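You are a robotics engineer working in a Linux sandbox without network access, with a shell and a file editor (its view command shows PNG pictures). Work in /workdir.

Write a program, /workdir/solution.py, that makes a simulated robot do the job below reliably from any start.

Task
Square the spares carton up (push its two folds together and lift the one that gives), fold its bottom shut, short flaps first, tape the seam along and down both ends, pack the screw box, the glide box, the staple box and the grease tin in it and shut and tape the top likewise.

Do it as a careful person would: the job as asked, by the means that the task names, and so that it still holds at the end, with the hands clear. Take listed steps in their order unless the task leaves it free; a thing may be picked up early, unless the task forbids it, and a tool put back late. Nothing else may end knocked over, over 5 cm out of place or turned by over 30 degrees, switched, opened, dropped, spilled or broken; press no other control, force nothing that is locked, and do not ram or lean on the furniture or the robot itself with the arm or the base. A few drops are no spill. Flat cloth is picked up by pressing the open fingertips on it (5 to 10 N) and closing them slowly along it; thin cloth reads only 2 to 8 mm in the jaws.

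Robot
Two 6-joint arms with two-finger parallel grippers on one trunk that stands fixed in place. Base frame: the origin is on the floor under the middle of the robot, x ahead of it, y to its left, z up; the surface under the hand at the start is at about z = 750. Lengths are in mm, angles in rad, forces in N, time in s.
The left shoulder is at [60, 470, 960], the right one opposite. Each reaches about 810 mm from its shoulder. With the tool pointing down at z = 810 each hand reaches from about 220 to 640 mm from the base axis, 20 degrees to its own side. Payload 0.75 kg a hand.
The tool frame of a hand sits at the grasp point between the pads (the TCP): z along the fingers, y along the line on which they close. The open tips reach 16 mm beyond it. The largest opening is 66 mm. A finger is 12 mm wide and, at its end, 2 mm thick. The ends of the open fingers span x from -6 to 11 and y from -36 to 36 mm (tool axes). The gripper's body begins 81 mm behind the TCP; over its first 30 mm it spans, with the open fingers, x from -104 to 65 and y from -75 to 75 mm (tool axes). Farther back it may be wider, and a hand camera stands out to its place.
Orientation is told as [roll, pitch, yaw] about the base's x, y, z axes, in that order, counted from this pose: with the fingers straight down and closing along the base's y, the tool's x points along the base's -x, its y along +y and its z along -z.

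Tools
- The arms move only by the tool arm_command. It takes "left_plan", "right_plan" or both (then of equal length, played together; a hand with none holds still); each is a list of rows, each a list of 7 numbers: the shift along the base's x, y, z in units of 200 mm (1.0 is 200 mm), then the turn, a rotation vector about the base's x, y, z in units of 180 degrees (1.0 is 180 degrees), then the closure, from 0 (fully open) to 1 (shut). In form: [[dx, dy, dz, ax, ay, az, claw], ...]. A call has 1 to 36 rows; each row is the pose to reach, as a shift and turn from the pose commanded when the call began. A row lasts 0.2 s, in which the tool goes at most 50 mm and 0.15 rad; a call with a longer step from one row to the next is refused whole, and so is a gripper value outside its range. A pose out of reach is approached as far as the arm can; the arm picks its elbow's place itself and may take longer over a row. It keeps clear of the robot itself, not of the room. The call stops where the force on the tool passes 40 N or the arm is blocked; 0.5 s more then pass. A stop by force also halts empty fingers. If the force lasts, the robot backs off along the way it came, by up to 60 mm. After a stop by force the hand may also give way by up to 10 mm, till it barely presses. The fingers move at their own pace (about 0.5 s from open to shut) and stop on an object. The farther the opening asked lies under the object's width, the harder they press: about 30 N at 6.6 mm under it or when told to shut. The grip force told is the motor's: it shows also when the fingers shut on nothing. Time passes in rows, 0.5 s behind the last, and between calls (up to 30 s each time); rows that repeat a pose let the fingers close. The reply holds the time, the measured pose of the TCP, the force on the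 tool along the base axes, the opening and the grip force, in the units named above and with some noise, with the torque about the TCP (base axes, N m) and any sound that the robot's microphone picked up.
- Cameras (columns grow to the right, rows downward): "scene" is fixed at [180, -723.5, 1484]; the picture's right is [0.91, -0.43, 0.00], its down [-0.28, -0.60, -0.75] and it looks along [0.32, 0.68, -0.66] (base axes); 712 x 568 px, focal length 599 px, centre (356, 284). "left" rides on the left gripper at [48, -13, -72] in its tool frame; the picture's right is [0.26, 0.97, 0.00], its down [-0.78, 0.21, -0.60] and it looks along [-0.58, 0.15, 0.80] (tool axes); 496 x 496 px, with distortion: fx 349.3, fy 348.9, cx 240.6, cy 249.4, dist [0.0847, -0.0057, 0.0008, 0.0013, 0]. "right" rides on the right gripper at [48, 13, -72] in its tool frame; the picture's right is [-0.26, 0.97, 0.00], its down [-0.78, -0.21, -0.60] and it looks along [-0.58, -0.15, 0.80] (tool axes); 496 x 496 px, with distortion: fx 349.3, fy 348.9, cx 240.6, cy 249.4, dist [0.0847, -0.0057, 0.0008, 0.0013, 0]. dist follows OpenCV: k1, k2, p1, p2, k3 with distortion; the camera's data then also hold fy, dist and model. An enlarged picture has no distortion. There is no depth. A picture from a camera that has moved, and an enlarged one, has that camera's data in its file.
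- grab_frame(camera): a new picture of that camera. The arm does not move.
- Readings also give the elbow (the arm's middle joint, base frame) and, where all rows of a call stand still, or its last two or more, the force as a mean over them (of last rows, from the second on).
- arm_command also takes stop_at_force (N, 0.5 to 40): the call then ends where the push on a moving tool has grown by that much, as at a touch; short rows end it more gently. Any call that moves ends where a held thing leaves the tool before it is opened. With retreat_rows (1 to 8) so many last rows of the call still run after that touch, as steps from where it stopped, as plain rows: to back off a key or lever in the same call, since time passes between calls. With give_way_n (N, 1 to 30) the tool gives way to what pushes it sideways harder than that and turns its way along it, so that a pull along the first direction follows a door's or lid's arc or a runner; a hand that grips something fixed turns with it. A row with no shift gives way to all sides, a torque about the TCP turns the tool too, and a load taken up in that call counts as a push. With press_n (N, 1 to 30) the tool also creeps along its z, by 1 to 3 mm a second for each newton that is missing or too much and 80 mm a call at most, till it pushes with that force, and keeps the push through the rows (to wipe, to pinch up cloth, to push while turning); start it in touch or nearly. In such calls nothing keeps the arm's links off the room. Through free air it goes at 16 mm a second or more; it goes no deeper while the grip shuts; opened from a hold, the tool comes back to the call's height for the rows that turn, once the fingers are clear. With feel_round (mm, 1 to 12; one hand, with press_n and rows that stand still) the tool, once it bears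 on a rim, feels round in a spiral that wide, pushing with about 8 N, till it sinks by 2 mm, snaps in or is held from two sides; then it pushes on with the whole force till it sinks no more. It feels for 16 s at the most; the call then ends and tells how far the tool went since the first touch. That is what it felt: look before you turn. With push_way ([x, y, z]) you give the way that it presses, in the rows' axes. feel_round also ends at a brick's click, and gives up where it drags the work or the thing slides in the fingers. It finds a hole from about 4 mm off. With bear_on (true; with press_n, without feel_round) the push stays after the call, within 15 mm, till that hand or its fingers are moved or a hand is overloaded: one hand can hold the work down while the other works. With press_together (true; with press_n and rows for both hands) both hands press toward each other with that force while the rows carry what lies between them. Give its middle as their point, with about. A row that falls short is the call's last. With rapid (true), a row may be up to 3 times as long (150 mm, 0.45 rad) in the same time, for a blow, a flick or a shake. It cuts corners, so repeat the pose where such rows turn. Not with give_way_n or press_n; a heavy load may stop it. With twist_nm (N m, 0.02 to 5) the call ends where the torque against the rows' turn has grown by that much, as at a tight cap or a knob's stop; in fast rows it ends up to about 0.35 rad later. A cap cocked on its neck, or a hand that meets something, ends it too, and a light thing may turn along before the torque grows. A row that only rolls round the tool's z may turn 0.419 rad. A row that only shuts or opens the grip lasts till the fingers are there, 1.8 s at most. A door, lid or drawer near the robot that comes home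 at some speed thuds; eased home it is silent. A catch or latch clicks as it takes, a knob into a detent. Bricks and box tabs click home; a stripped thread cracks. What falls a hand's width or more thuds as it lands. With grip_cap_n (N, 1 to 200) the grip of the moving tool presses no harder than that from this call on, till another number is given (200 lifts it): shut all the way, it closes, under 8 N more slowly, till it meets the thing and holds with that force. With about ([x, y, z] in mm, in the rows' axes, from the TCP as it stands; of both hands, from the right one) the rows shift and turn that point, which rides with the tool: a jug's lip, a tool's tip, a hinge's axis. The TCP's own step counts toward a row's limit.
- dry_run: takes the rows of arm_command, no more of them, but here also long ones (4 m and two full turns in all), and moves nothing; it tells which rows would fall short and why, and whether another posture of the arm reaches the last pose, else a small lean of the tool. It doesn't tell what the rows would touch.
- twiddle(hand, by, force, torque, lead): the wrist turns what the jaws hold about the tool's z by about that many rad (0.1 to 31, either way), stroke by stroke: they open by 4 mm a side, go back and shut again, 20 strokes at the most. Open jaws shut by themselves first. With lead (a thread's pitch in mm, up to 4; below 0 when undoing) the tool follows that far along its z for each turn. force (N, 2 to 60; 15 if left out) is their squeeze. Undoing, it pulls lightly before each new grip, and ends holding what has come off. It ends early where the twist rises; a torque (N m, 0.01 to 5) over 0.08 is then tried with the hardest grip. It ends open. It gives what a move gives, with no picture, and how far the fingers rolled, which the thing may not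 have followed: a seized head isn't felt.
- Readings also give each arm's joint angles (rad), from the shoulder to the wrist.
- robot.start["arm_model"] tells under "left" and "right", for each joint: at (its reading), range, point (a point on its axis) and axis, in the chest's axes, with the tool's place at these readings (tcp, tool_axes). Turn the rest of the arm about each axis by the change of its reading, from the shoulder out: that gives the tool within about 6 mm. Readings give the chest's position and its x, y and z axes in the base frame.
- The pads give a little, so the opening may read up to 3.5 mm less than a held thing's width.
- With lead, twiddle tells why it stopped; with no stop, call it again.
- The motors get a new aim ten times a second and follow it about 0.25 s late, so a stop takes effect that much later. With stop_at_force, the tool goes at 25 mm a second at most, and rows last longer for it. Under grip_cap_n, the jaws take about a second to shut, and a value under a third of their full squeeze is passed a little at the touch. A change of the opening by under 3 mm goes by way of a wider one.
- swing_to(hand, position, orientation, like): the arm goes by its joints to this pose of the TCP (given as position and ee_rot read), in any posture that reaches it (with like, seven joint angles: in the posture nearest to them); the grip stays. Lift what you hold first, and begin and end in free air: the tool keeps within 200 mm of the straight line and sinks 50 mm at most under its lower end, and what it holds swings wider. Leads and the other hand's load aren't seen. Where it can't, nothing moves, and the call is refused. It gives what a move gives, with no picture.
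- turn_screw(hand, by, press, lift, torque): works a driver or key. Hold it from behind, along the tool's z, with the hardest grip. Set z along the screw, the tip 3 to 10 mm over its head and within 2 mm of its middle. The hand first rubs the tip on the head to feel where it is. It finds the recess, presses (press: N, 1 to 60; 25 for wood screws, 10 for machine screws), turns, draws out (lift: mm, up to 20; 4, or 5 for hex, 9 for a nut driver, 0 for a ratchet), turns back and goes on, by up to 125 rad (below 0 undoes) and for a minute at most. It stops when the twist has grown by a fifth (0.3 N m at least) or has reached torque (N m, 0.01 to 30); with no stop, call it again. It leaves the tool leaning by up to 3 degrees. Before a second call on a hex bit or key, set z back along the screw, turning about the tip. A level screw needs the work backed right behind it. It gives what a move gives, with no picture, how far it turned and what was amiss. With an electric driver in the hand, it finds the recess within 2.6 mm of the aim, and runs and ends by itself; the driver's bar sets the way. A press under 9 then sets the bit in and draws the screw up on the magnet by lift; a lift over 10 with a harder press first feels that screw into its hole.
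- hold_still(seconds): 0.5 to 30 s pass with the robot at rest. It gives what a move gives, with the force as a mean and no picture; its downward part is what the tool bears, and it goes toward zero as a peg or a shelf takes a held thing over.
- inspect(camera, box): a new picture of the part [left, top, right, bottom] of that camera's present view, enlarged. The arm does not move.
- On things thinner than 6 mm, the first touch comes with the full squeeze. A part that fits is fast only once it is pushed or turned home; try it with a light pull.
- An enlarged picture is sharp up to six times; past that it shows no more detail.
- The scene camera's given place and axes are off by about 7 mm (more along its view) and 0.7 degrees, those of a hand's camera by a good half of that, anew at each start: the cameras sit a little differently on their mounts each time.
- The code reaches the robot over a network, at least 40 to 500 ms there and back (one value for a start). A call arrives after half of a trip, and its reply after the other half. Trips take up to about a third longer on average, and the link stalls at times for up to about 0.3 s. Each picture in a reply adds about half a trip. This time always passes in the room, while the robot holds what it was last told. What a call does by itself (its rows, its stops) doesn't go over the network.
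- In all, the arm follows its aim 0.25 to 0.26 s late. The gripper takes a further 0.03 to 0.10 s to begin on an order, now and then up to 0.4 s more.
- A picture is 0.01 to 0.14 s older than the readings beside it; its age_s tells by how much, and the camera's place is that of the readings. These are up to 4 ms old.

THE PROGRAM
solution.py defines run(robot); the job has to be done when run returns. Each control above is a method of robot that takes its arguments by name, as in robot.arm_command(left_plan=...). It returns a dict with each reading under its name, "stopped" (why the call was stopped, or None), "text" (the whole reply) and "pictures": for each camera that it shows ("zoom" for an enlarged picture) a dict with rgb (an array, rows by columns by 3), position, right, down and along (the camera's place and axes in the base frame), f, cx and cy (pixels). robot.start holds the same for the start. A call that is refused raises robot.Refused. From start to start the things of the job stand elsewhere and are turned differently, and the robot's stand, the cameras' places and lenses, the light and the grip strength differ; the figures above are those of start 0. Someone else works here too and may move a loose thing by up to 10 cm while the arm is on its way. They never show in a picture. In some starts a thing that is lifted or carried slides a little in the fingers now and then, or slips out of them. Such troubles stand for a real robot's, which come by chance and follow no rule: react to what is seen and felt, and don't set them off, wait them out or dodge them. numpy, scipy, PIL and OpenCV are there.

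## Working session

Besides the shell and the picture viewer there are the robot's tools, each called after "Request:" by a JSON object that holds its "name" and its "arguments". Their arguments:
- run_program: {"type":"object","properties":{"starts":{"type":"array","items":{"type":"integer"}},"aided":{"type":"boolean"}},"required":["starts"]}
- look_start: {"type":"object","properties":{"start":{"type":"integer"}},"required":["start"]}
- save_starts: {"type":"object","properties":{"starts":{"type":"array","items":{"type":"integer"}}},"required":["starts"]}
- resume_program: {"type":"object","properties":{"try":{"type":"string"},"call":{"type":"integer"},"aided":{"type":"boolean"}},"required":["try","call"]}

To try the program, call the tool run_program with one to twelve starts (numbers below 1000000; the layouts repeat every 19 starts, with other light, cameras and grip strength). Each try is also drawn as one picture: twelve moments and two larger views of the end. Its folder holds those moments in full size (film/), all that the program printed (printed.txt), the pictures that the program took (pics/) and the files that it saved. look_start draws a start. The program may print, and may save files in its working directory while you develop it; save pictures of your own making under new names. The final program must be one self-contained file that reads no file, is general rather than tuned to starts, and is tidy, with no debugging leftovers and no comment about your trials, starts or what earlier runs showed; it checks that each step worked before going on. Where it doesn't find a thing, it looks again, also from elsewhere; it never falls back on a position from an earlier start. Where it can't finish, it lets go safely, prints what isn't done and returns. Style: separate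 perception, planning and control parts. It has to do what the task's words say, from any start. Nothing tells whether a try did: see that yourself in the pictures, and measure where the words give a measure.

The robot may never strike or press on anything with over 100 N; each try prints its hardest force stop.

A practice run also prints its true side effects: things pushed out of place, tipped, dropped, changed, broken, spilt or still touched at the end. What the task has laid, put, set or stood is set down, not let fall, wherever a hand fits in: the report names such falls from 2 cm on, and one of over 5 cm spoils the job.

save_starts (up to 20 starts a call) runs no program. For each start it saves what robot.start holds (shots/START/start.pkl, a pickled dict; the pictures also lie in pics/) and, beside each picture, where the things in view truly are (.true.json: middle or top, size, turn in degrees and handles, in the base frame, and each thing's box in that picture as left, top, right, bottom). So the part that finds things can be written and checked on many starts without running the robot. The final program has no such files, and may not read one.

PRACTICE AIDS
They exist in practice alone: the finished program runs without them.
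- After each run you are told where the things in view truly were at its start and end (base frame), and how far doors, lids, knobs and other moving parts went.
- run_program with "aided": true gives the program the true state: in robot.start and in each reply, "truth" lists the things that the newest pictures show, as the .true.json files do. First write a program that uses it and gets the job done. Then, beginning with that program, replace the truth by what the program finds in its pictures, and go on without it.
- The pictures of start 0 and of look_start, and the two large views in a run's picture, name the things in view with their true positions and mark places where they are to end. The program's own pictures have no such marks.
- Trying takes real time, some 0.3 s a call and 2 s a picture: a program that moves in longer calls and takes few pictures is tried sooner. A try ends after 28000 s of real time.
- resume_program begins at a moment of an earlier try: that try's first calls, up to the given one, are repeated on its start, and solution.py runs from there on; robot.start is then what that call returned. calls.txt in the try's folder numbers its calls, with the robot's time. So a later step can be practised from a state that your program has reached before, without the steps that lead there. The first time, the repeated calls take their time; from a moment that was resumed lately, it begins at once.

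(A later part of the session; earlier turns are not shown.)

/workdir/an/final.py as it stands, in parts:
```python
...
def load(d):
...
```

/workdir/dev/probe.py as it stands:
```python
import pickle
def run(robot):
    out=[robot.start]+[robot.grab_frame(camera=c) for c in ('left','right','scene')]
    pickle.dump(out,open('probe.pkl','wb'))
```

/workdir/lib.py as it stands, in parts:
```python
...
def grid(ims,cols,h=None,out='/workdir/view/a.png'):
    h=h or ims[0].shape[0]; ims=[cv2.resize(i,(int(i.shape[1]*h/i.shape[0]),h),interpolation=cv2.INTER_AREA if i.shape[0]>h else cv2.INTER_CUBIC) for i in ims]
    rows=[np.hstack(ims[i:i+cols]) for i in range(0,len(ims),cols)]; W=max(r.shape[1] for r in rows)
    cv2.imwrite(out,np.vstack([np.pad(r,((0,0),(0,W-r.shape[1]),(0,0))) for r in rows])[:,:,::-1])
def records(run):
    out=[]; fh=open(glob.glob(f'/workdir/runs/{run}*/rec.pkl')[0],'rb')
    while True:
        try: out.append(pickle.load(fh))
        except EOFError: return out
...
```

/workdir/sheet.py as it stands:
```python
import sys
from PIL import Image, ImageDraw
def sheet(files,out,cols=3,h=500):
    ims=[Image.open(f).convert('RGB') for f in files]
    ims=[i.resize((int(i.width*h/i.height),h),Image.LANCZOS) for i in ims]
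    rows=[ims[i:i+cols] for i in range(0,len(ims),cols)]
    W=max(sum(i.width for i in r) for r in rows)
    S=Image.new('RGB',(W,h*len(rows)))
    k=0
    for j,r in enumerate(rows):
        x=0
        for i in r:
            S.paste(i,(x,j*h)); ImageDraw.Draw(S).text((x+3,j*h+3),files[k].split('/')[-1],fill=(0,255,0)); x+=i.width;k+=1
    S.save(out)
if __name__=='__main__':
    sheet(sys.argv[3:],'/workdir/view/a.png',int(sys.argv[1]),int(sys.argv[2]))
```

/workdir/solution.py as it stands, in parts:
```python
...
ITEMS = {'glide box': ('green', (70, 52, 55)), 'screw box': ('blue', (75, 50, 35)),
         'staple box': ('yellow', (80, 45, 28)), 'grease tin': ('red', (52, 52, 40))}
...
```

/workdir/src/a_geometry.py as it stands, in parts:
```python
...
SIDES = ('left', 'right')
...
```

View /workdir/view/final111.png

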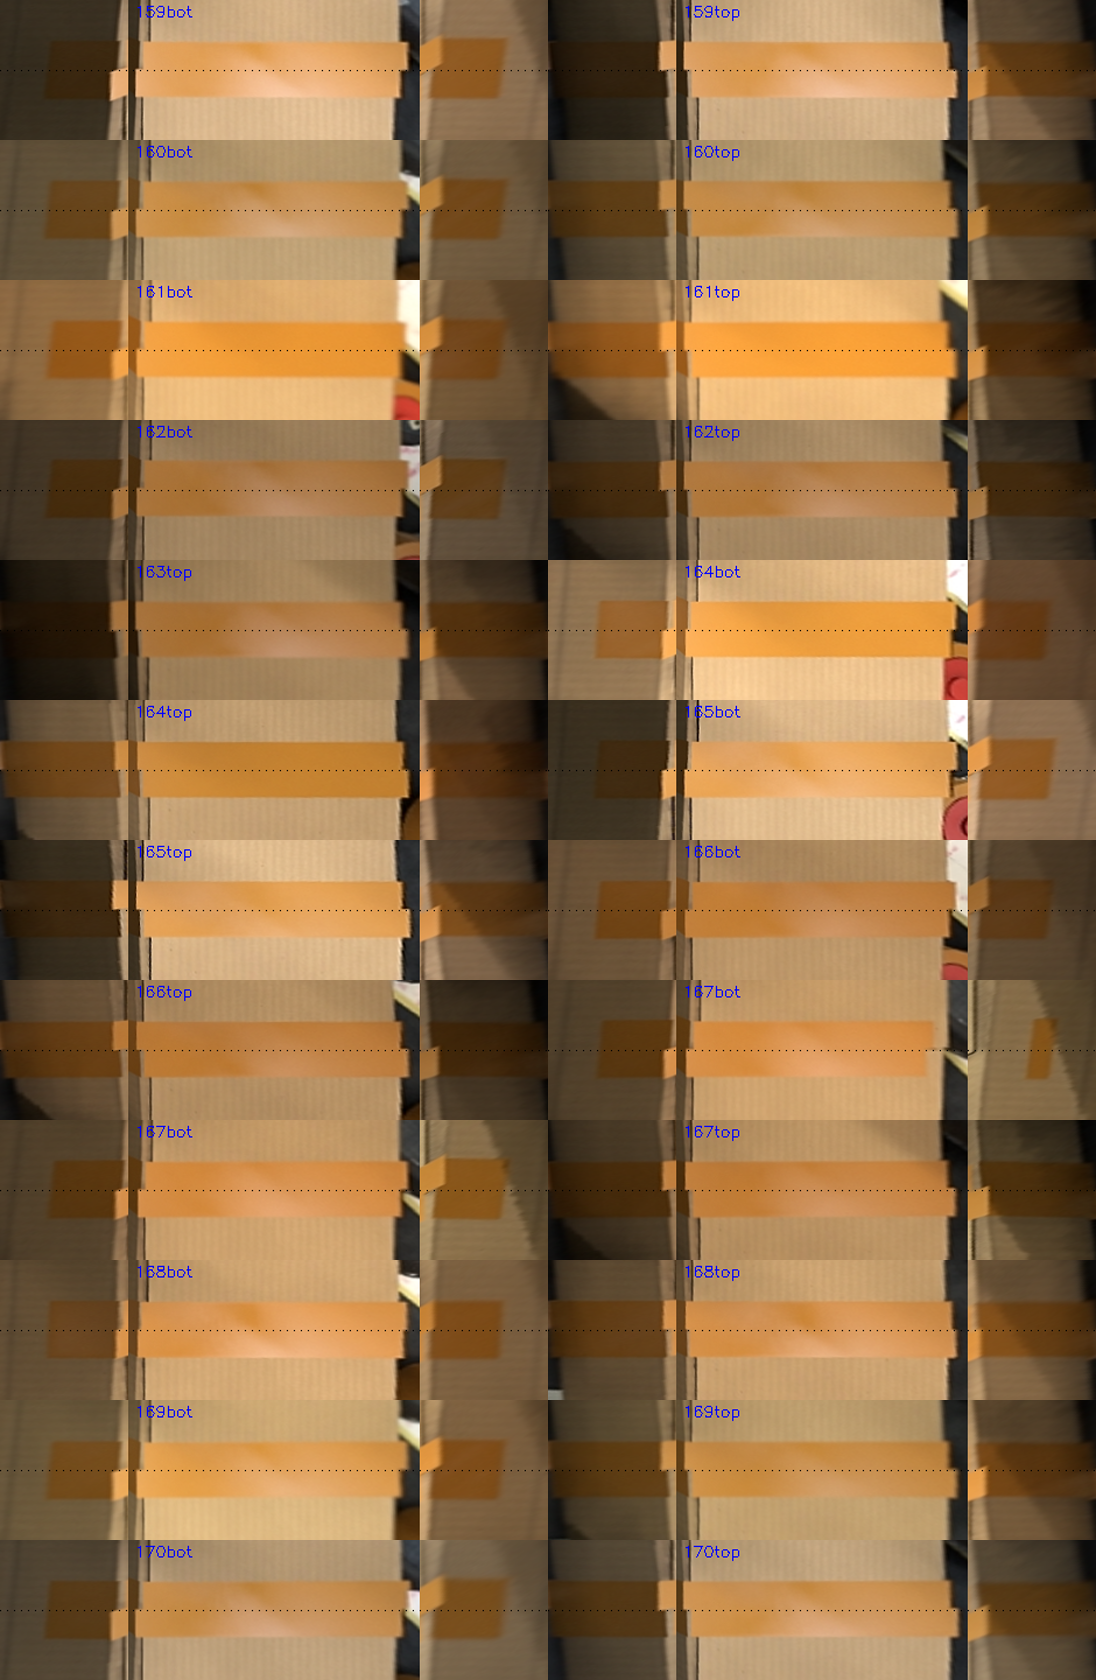

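View /workdir/view/inside111.png

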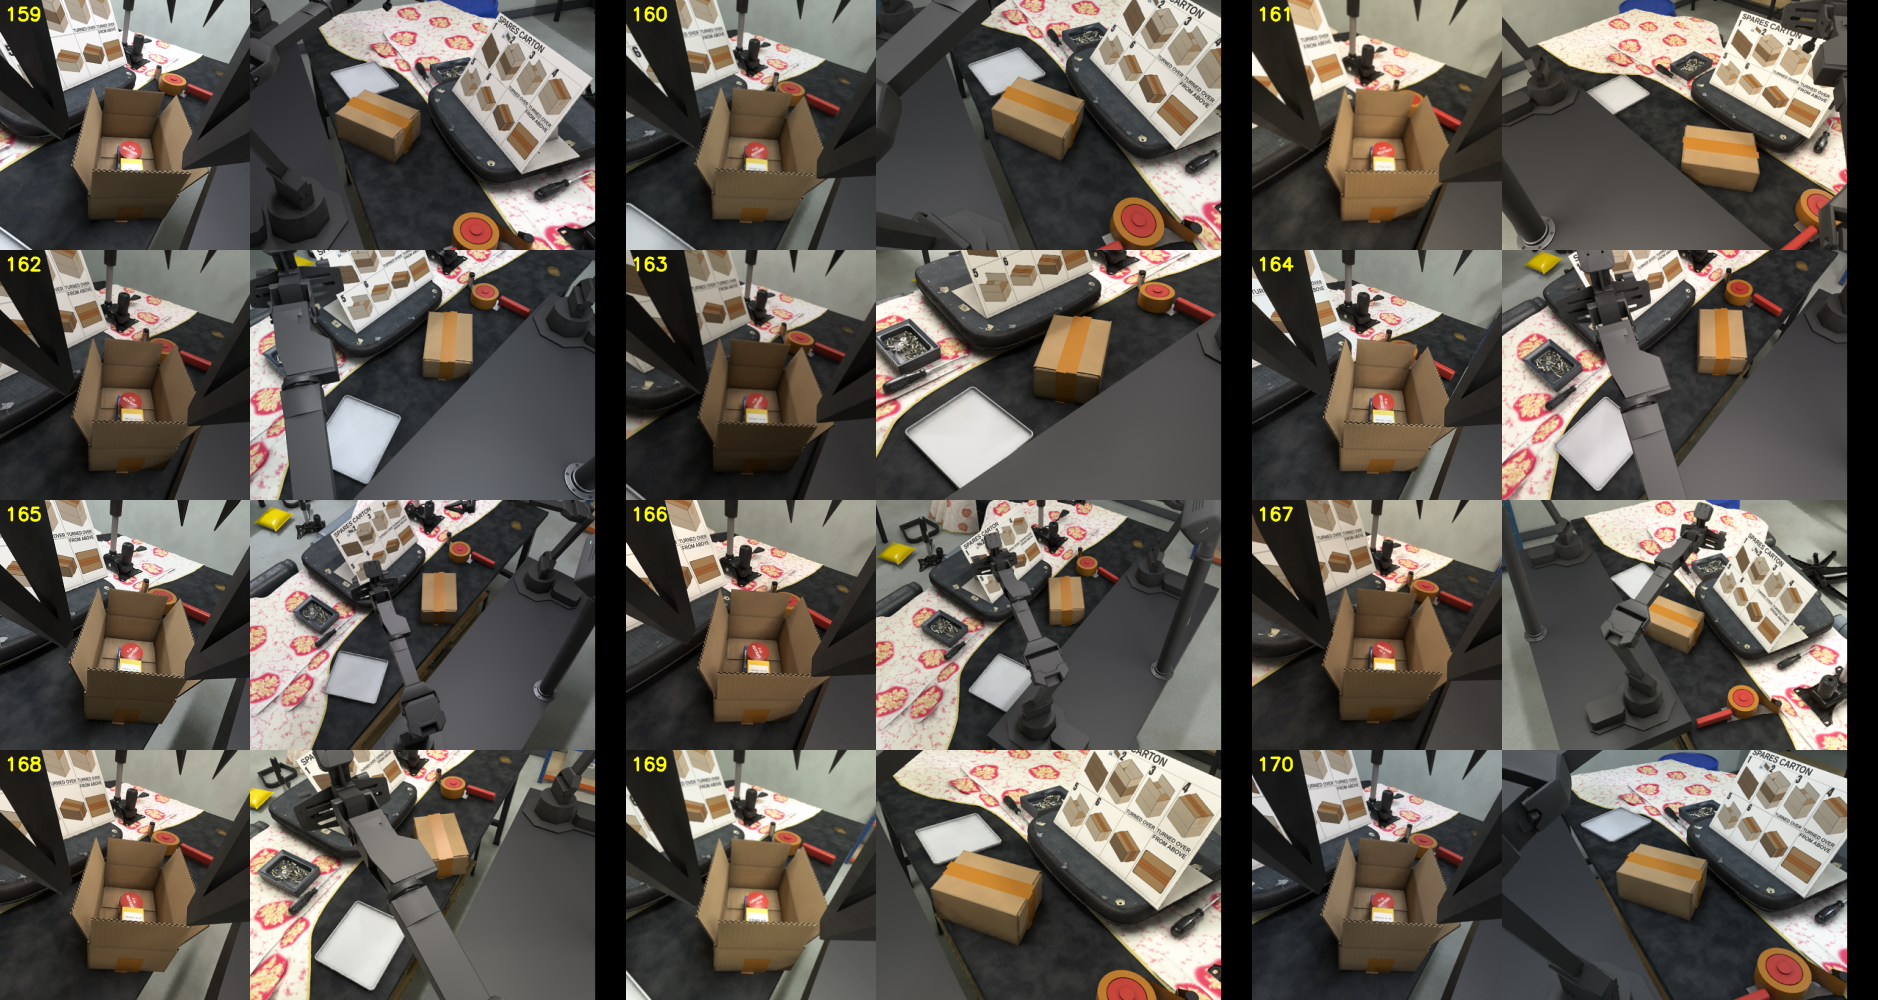

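```bash
cd /workdir; ls runs/111_start163/pics/*.png | xargs -n1 basename | cut -c1-5 | sed -n 30,48p | tr '\n' ' '; echo; for s in 160 168; do ls runs/111_start$s/pics/*.png | xargs -n1 basename | cut -c1-5 | tail -18 | tr '\n' ' '; echo; done;  ls runs/111_start165/pics/*.png | xargs -n1 basename | cut -c1-5 | sed -n 30,56p | tr '\n' ' '; echo; for s in 160 168; do awk '$1>=440 && $1<=505 {printf "%s:%.1f%s ",$1,$2-p,substr($4,1,1)} {p=$2}' runs/111_start$s/calls.txt; echo; done; grep -n "def fold_long_flaps" -A42 src/i_moves.py
```

```text
117_l 118_r 132_l 133_r 156_l 157_r 160_r 163_r 174_l 176_l 178_l 223_l 224_r 226_r 228_r 231_r 239_l 241_l 253_l 
468_r 471_r 490_r 492_l 493_r 507_r 554_l 555_r 557_r 560_r 569_l 571_l 574_l 607_l 609_l 620_l 621_r 624_r 
469_r 472_r 491_r 493_l 494_r 510_r 561_l 562_r 564_r 567_r 578_l 580_l 582_l 615_l 617_l 629_l 630_r 632_r 
139_l 140_r 163_l 164_r 167_r 170_r 183_l 186_l 200_l 201_r 204_r 207_r 218_l 220_l 222_l 257_l 260_l 272_l 273_r 275_r 294_l 295_r 314_l 315_r 325_l 326_r 334_l 
440:0.1g 441:4.2a 442:0.2g 443:0.2g 444:6.5a 445:1.6a 446:1.3a 447:1.3a 448:1.3a 449:1.5a 450:1.2a 451:1.1a 452:1.6a 453:1.4a 454:1.0a 455:2.0a 456:3.9a 457:0.1g 458:5.2a 459:1.0a 460:1.1a 461:0.8a 462:0.9a 463:0.8a 464:0.9a 465:0.8a 466:0.9a 467:0.9a 468:0.8a 469:0.9a 470:0.8a 471:0.9a 472:0.8a 473:0.9a 474:2.3a 475:3.4a 476:1.1a 477:1.0a 478:1.1a 479:0.8a 480:1.4a 481:1.1a 482:0.8a 483:0.9a 484:0.8a 485:0.9a 486:0.8a 487:0.9a 488:1.0a 489:0.9a 490:0.8a 491:0.9a 492:0.9a 493:1.1a 494:1.8a 495:1.1a 496:0.9s 497:5.1a 498:1.0a 499:0.9s 500:4.7a 501:4.5a 502:0.1g 503:0.3g 504:6.7a 505:0.2g 
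440:2.1a 441:0.2g 442:4.3a 443:0.1g 444:0.3g 445:6.1a 446:1.6a 447:1.3a 448:1.3a 449:1.3a 450:1.5a 451:1.4a 452:1.2a 453:1.5a 454:1.5a 455:1.3a 456:1.9a 457:1.1a 458:0.9s 459:3.7a 460:0.2g 461:4.7a 462:1.2a 463:1.1a 464:0.9a 465:0.9a 466:0.8a 467:0.9a 468:0.9a 469:0.9a 470:0.9a 471:0.9a 472:0.9a 473:0.9a 474:0.9a 475:0.9a 476:0.9a 477:2.1a 478:1.0a 479:1.0s 480:4.1a 481:1.1a 482:0.8a 483:1.1a 484:0.9a 485:1.3a 486:1.1a 487:0.9a 488:0.9a 489:0.9a 490:1.0a 491:0.8a 492:1.0a 493:1.0a 494:0.9a 495:0.9a 496:0.9a 497:0.9a 498:0.9a 499:0.9a 500:1.1a 501:1.8a 502:1.0a 503:1.0s 504:5.5a 505:1.1a 
116:def fold_long_flaps(arms, height, carton, holding):
117-    """Bends both at once, so that the pushes cancel, and lets them spring back.
118-
119-    Where the left hand is holding its short flap, the near long flap goes ahead and takes that one over."""
120-    box, first = carton.pose, carton.flaps[2:].min() - 14
121-    across, leads = box.R[:, 1], dict.fromkeys(SIDES, 0.0)
122-
123-    def bend(sides, angles):
124-        for angle in angles:
125-            force = np.interp(angle - first, (10, 22, 40), (0, 5, 6.5))
126-            arms.move(**{side: on_long_flap(box + leads[side] * across, side, angle, force) for side in sides}, step=12)
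127-            for side in sides:
128-                leads[side] += 0.7 * cos(angle) * (on_long_flap(box, side, angle) @ FINGERTIP - arms.pose(side) @ FINGERTIP) @ across
129-
130-    def begin(*sides):
131-        outside = {side: on_long_flap(box, side, first) - END[side] * 18 * across for side in sides}
132-        arms.travel(height, **{side: outside[side] + 50 * Z for side in sides}, claw=dict.fromkeys(sides, 1))
133-        arms.track(**outside, again=1)
134-        bend(sides, np.arange(60, first, -7)[::-1])
135-
136-    if holding:
137-        begin('right')
138-        arms.go('left', [holding_short_flap(box, 66, 70, 18), holding_short_flap(box, 85, 160, 32)], step=20)
139-        begin('left')
140-    else:
141-        begin(*SIDES)
142-    bend(SIDES, (67, 74, 81, 88))
143-    arms.move(*(on_long_flap(box, side, 35) + 45 * Z for side in SIDES), step=20, hold=1)
144-
145-
146-def check_grip(arms, side, width):
147-    if not width - 5.5 < arms.opening(side) < width + 3:
148-        raise Slip(f'the {side} hand does not hold it')
149-
150-
151-def take_gun(arms, gun):
152-    """From above it, grips the handle lightly and lifts it about the nose, till the handle's end bears on the hand."""
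153-    grip, *way = gun_arc(gun, GUN_HOLD, 6)
154-    arms.track(right=[grip + 15 * Z, grip], step=12, again=1)
155-    arms.grip('right', 1, hold=5, grip_cap_n=12)
156-    check_grip(arms, 'right', 23)
157-    arms.load['right'] = GUN_HOLD.inv() @ GUN_POINTS
158-    arms.go('right', [pose + (arms.command('right').p - grip.p) for pose in way + [way[-1] + 55 * Z]], step=15, hold=3)
```

```bash
cd /workdir && ls runs/111_start163/pics/*.png | xargs -n1 basename | sed -n 48,50p | tr '\n' ' '; python3 sheet.py 2 496 runs/111_start163/pics/253_left.png runs/111_start163/pics/254_right.png; cat > /tmp/f.py <<'E'
from lib import *
for run in ('103_start134','103_start138','103_start142','090_start94','090_start95','090_start96'):
    R=records(run); log=open(glob.glob(f'/workdir/runs/{run}/log.txt')[0]).read().split('\n')
    steps=[(int(l.split('c=')[1]),l[3:].rsplit(' ',3)[0]) for l in log if l.startswith('==')]
    out=[]
    for i,(n,k,r,s,e) in enumerate(R,1):
        for h in SIDES:
            if h+'_ft_force' in r and np.linalg.norm(r[h+'_ft_force'])>30: out.append('%s@%d %s %.0f'%([t for c,t in steps if c<i][-1][:14],i,h[0],np.linalg.norm(r[h+'_ft_force'])))
    print(run,'; '.join(out))
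E
./py /tmp/f.py
```

```text
253_left.png 254_right.png 257_right.png 103_start134 
103_start138 
103_start142 lay it on its @209 l 30
090_start94 square the car@39 r 37; square the car@40 l 33; square the car@40 r 38; lay it on its @260 l 31
090_start95 square the car@39 l 30; tape the botto@177 r 30
090_start96 square the car@39 l 33; square the car@40 l 32; square the car@40 r 30; square the car@77 l 34
```

View /workdir/view/a.png

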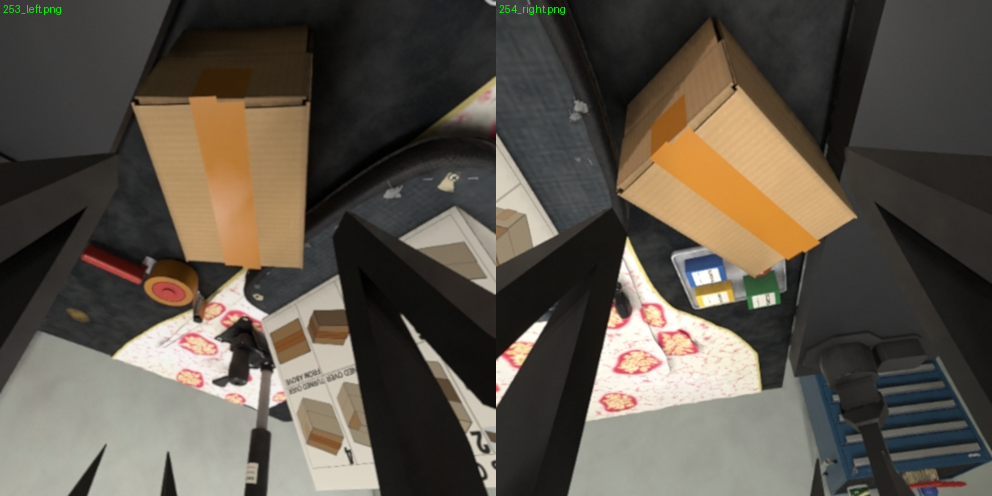

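```bash
cd /workdir; cp dev/probe.py solution.py; grep -n "def on_long_flap" -A14 src/f_plan.py
```

```text
187:def on_long_flap(box, side, angle, force=0.0):
188-    """The shut hand where it bends its long flap to this angle; it is swung outward, so that only its tip touches."""
189-    pose = finger(box, side, (-3, 77 - 57 * sin(angle), 50 + 57 * cos(angle)), 48, swing=-28)
190-    return pushing(side, pose, force * (box.R @ vec(0, END[side] * cos(angle), -sin(angle))), FINGERTIP)
191-
192-
193-def gun_grip(slant):
194-    """The right hand on the gun's handle, in the gun's frame; the fingers slant toward the nose."""
195-    return Pose((-200, 33, -4), turn(Y, -slant) @ turn(Z, 180) @ TOOL_DOWN)
196-
197-
198-UPRIGHT = 8  # the hand's slant as it lifts the gun
199-GUN_HOLD = gun_grip(46.5) + vec(0, -0.5, -9)  # once the gun has sagged against the hand
200-GUN_POINTS = block((310, 125, 58), (-141.5, 50.5, 0))
201-
```

Request:
{"name": "resume_program", "arguments": {"try": "111_start160", "call": 492, "aided": true}}

```text
start 160: the program ran to its end; ended at 972 s after 3 calls; force stops 0; side effects: carton back top is still touched; carton front top is still touched; picture: runs/112_start160/film.png
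truly, at the start (base frame, mm): spares carton middle [393.0, -140.0, 752.0], turned -91.0 degrees; screw box middle [427.0, 107.0, 771.0], turned 98.0 degrees; spares carton inside top [351.0, -140.0, 828.0], turned -91.0 degrees; glide box middle [311.0, 182.0, 781.0], turned 98.0 degrees; staple box middle [412.0, 197.0, 768.0], turned 98.0 degrees; grease tin middle [325.0, 91.0, 774.0], turned 98.0 degrees; picking tray middle [369.0, 145.0, 757.0], turned 98.0 degrees; screw middle [586.0, 24.0, 821.0], turned -90.0 degrees; spares carton left bottom flap middle [311.0, -104.0, 758.0], turned to 0.0 degrees (shut 90.0, open 0.0); spares carton left wall middle [393.0, -105.0, 758.0], turned to 2.0 degrees (shut 90.0, open 0.0); spares carton front bottom flap middle [306.0, -139.0, 752.0], turned to 0.0 degrees (shut 90.0, open 0.0); spares carton left top flap middle [476.0, -107.0, 758.0], turned to 0.0 degrees (shut 90.0, open 0.0); spares carton back bottom flap middle [304.0, -289.0, 761.0], turned to 0.0 degrees (shut 90.0, open 0.0); spares carton back wall middle [390.0, -290.0, 761.0], turned to 178.0 degrees (shut 90.0, open 0.0); spares carton right bottom flap middle [307.0, -324.0, 754.0], turned to -0.0 degrees (shut 90.0, open 0.0); spares carton front top flap middle [479.0, -142.0, 752.0], turned to 0.0 degrees (shut 90.0, open 0.0)
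truly, at the end (base frame, mm): spares carton middle [410.0, -105.0, 800.0], turned -55.0 degrees; spares carton back top flap middle [317.0, -178.0, 861.0], turned to 70.9 degrees (shut 90.0, open 0.0); spares carton front top flap middle [379.0, -127.0, 854.0], turned to 81.0 degrees (shut 90.0, open 0.0); spares carton left top flap middle [308.0, -91.0, 844.0], turned to 89.5 degrees (shut 90.0, open 0.0); spares carton right top flap middle [389.0, -213.0, 844.0], turned to 90.1 degrees (shut 90.0, open 0.0); spares carton back wall middle [287.0, -198.0, 800.0], turned to 92.5 degrees (shut 90.0, open 0.0); spares carton right wall middle [412.0, -244.0, 800.0], turned to 87.5 degrees (shut 90.0, open 0.0); picking tray middle [369.0, 145.0, 757.0], turned 98.0 degrees; carton leaflet middle [720.0, -210.0, 963.0], turned -90.0 degrees; red tape gun middle [406.0, -532.0, 779.0], turned -2.0 degrees; chair seat middle [778.0, -168.0, 790.0], turned -90.0 degrees
truly, parts that move: spares carton left bottom flap turns from 90 (shut) to 0 (open) degrees: 0 at the start, 0 to 160.1 on the way, 89.7 at the end; spares carton left wall turns from 90 (shut) to 0 (open) degrees: 2 at the start, 2 to 135 on the way, 87.5 at the end; spares carton front bottom flap turns from 90 (shut) to 0 (open) degrees: 0 at the start, 0 to 90.3 on the way, 90 at the end; spares carton left top flap turns from 90 (shut) to 0 (open) degrees: 0 at the start, 0 to 92.1 on the way, 89.5 at the end; spares carton back bottom flap turns from 90 (shut) to 0 (open) degrees: 0 at the start, 0 to 90.3 on the way, 90 at the end; spares carton back wall turns from 90 (shut) to 0 (open) degrees: 178 at the start, 45 to 178 on the way, 92.5 at the end; spares carton right bottom flap turns from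 90 (shut) to 0 (open) degrees: -0 at the start, -0 to 158.9 on the way, 89.7 at the end; spares carton front top flap turns from 90 (shut) to 0 (open) degrees: 0 at the start, -40.9 to 81 on the way, 81 at the end
```

```bash
cd /workdir && cat src/*.py > solution.py; cat > /tmp/p.py <<'E'
from lib import *
P=pickle.load(open(glob.glob('/workdir/runs/112_*/probe.pkl')[0],'rb')); r=P[0]
print(r['stopped'],{k:v for k,v in r.items() if 'force' in k or 'position' in k})
T={t['name']:t for p in P for t in p.get('truth',[])}
for n,t in T.items():
    if 'top flap' in n or n in ITEMS: print(n,t['centre'],t.get('now'))
grid([P[1]['pictures']['left']['rgb'],P[2]['pictures']['right']['rgb'],P[3]['pictures']['scene']['rgb']],3,450)
E
./py /tmp/p.py
```

```text
None {'left_position': [355.7, -139.4, 886.5], 'left_ft_force': [1.7, 5.0, 9.5], 'left_finger_force': 25.3, 'right_position': [331.9, -175.3, 887.5], 'right_ft_force': [-15.9, -14.0, 18.5], 'right_finger_force': 25.3, 'chest position': [-0.4, -0.2, 960.1]}
screw box [357.0, -158.0, 773.0] None
glide box [308.0, -90.0, 785.0] None
staple box [312.0, -95.0, 826.0] None
grease tin [351.0, -152.0, 810.0] None
spares carton back top flap [317.0, -178.0, 861.0] 70.9
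spares carton front top flap [379.0, -127.0, 854.0] 81.0
spares carton left top flap [308.0, -91.0, 844.0] 89.5
spares carton right top flap [389.0, -213.0, 844.0] 90.1
```

View /workdir/view/a.png

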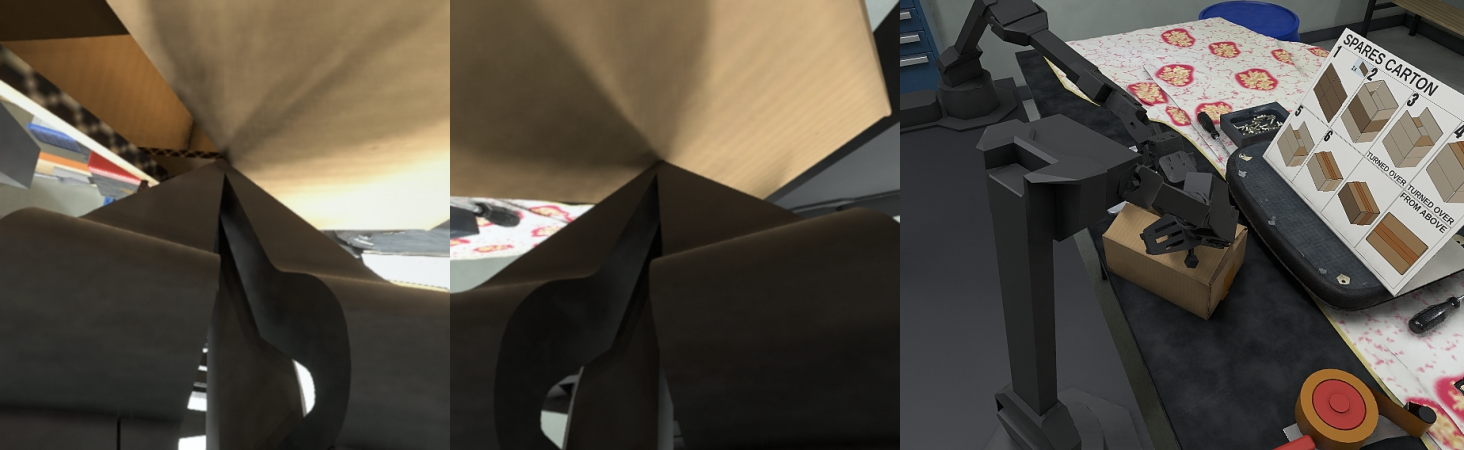

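```bash
cd /workdir && cmp <(cat src/*.py) solution.py && echo same_as_src && diff -r src old/src_102 && echo same_as_102 && wc -l solution.py && python -m py_compile solution.py && echo compiles && grep -n -E "open\(|truth|pickle|imwrite|\.save\(|np\.load" solution.py | head
```

```text
same_as_src
same_as_102
1860 solution.py
compiles
```

```bash
cd /workdir && grep -n -i -E "start [0-9]|trial|earlier run|debug|TODO|aided" solution.py | head; echo ---; sed -n 1,40p solution.py; echo ...; tail -n 70 solution.py
```

```text
---
"""Squares a flat carton up, folds and tapes its bottom, packs four items in it, and folds and tapes its top.

Perception calibrates the arms from the hand cameras' pictures, and fits the outlines of the things to them.
Planning turns what was seen into hand poses. Control moves the soft arms along these, and the job at the end
repeats each step till a fresh look shows it done.
"""

import contextlib
import copy
import functools
import itertools
import math
from types import SimpleNamespace

import cv2
import numpy as np
from scipy.spatial.transform import Rotation

# ======================================================================================
# Geometry. Lengths are in mm; angles are in degrees, but for joints and rotation vectors.
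# ======================================================================================

X, Y, Z = np.eye(3)
TABLE = 750.0
TOOL_DOWN = np.diag([-1.0, 1.0, -1.0])
SIDES = ('left', 'right')
END, OTHER = {'left': -1, 'right': 1}, {'left': 'right', 'right': 'left'}


class Trouble(Exception):
    """A step has not worked."""


class Unseen(Trouble):
    """A thing is not where it was looked for."""


class Slip(Trouble):
    """A held thing has left the fingers."""

...
        middles = [frame @ Pose(GUN_POINTS.mean(0)) for frame in (self.see_gun(), self.gun_home)]
        return np.all(np.less(middles[0].gap(middles[1]), (30, 0.25)))

    def put_gun_back(self, _):
        self.fetch_gun()
        self.lay_gun_down()

    def tape(self, _):
        arms, eyes = self.arms, self.eyes
        self.fetch_gun()
        strip = Strip(self.carton.pose, GUN_HOLD)
        arms.travel(self.height, right=strip.hand(*strip.ABOVE), hold=1)
        strip.hold = eyes.hold_on_gun(self.height)
        if not strip.hold or not is_firm(strip.hold):
            raise Trouble('the tape gun does not sit in the hand as it should')
        self.carton = eyes.find([self.carton], self.height, 400, 52, left=0)
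        if self.carton.pose.gap(strip.box)[0] > 8:
            raise Trouble('the carton has been moved')
        arms.travel(self.height, right=strip.hand(*strip.NEAR[0]))
        self.hoped = [self.carton.with_flaps(90, 90, 90, 90)]
        lay_strip(arms, self.height, strip)
        self.strips += 1
        arms.move(arms.pose('left') + 100 * Z, arms.pose('right') + 130 * Z)
        arms.move(arms.command('left') + vec(-30, 130, 70), strip.hand(*strip.ABOVE), claw={'left': 0})
        self.lay_gun_down()

    def take(self, side, item, hold):
        self.arms.park(self.height, OTHER[side])
        self.arms.travel(self.height, **{side: item.pose @ hold + 45 * Z}, hold=1)
        item = self.eyes.confirm(item, side)
        self.held = item.name, hold
        take_item(self.arms, side, item, hold)

    def leave_on_stand(self, side, name, hold):
        hand = on_stand(name, side).pose @ hold
        self.arms.travel(self.height, **{side: hand + 50 * Z})
        self.items[name] = on_stand(name, 'right')
        set_down(self.arms, side, hand, hand + 30 * Z)
        release(self.arms, side, hand + 60 * Z, hand + vec(100, -250 * END[side], 160))

    def pack(self, name, count):
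        """The left hand brings the item to the stand between the arms, and the right one from there into the carton."""
        box = self.carton.pose
        item, goal, slack = self.see_item(name), in_carton(name, box), 1 + count / 4
        if hand_for(item, box) == 'left':
            self.take('left', *pick(item, [self.carton.bulk, *self.obstacles(but=name)]))
            self.leave_on_stand('left', *self.held)
            item = self.see_item(name)
        if hand_for(item, box) == 'right' and not is_at(item, goal, slack):
            self.stow(item.turned_toward(box.yaw if is_inside(item, box) else -90), goal)
        if is_at(self.items[name], goal, slack):
            self.packed.append(name)

    def stow(self, item, goal):
        arms, (slant, room, straight) = self.arms, STACKS[item.name][2:]
        hold = item_grip(item, slant)
        self.take('right', item, hold)
        hand = goal.pose @ hold
        beside = hand + room * goal.pose.R[:, 0]
        above = lifted(beside, self.height, arms.load['right'])
        arms.travel(self.height, right=above)
        self.items[item.name] = goal
        if set_down(arms, 'right', hand, above.toward(beside, 0.4), beside + (straight + 21) * Z, hand + straight * Z) > 14:
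            raise Trouble(f'the {item.name} has caught on something')
        release(arms, 'right', hand + 30 * Z, above)
        self.items[item.name] = self.eyes.confirm(goal, 'right')


def run(robot):
    Job(robot).run()
```

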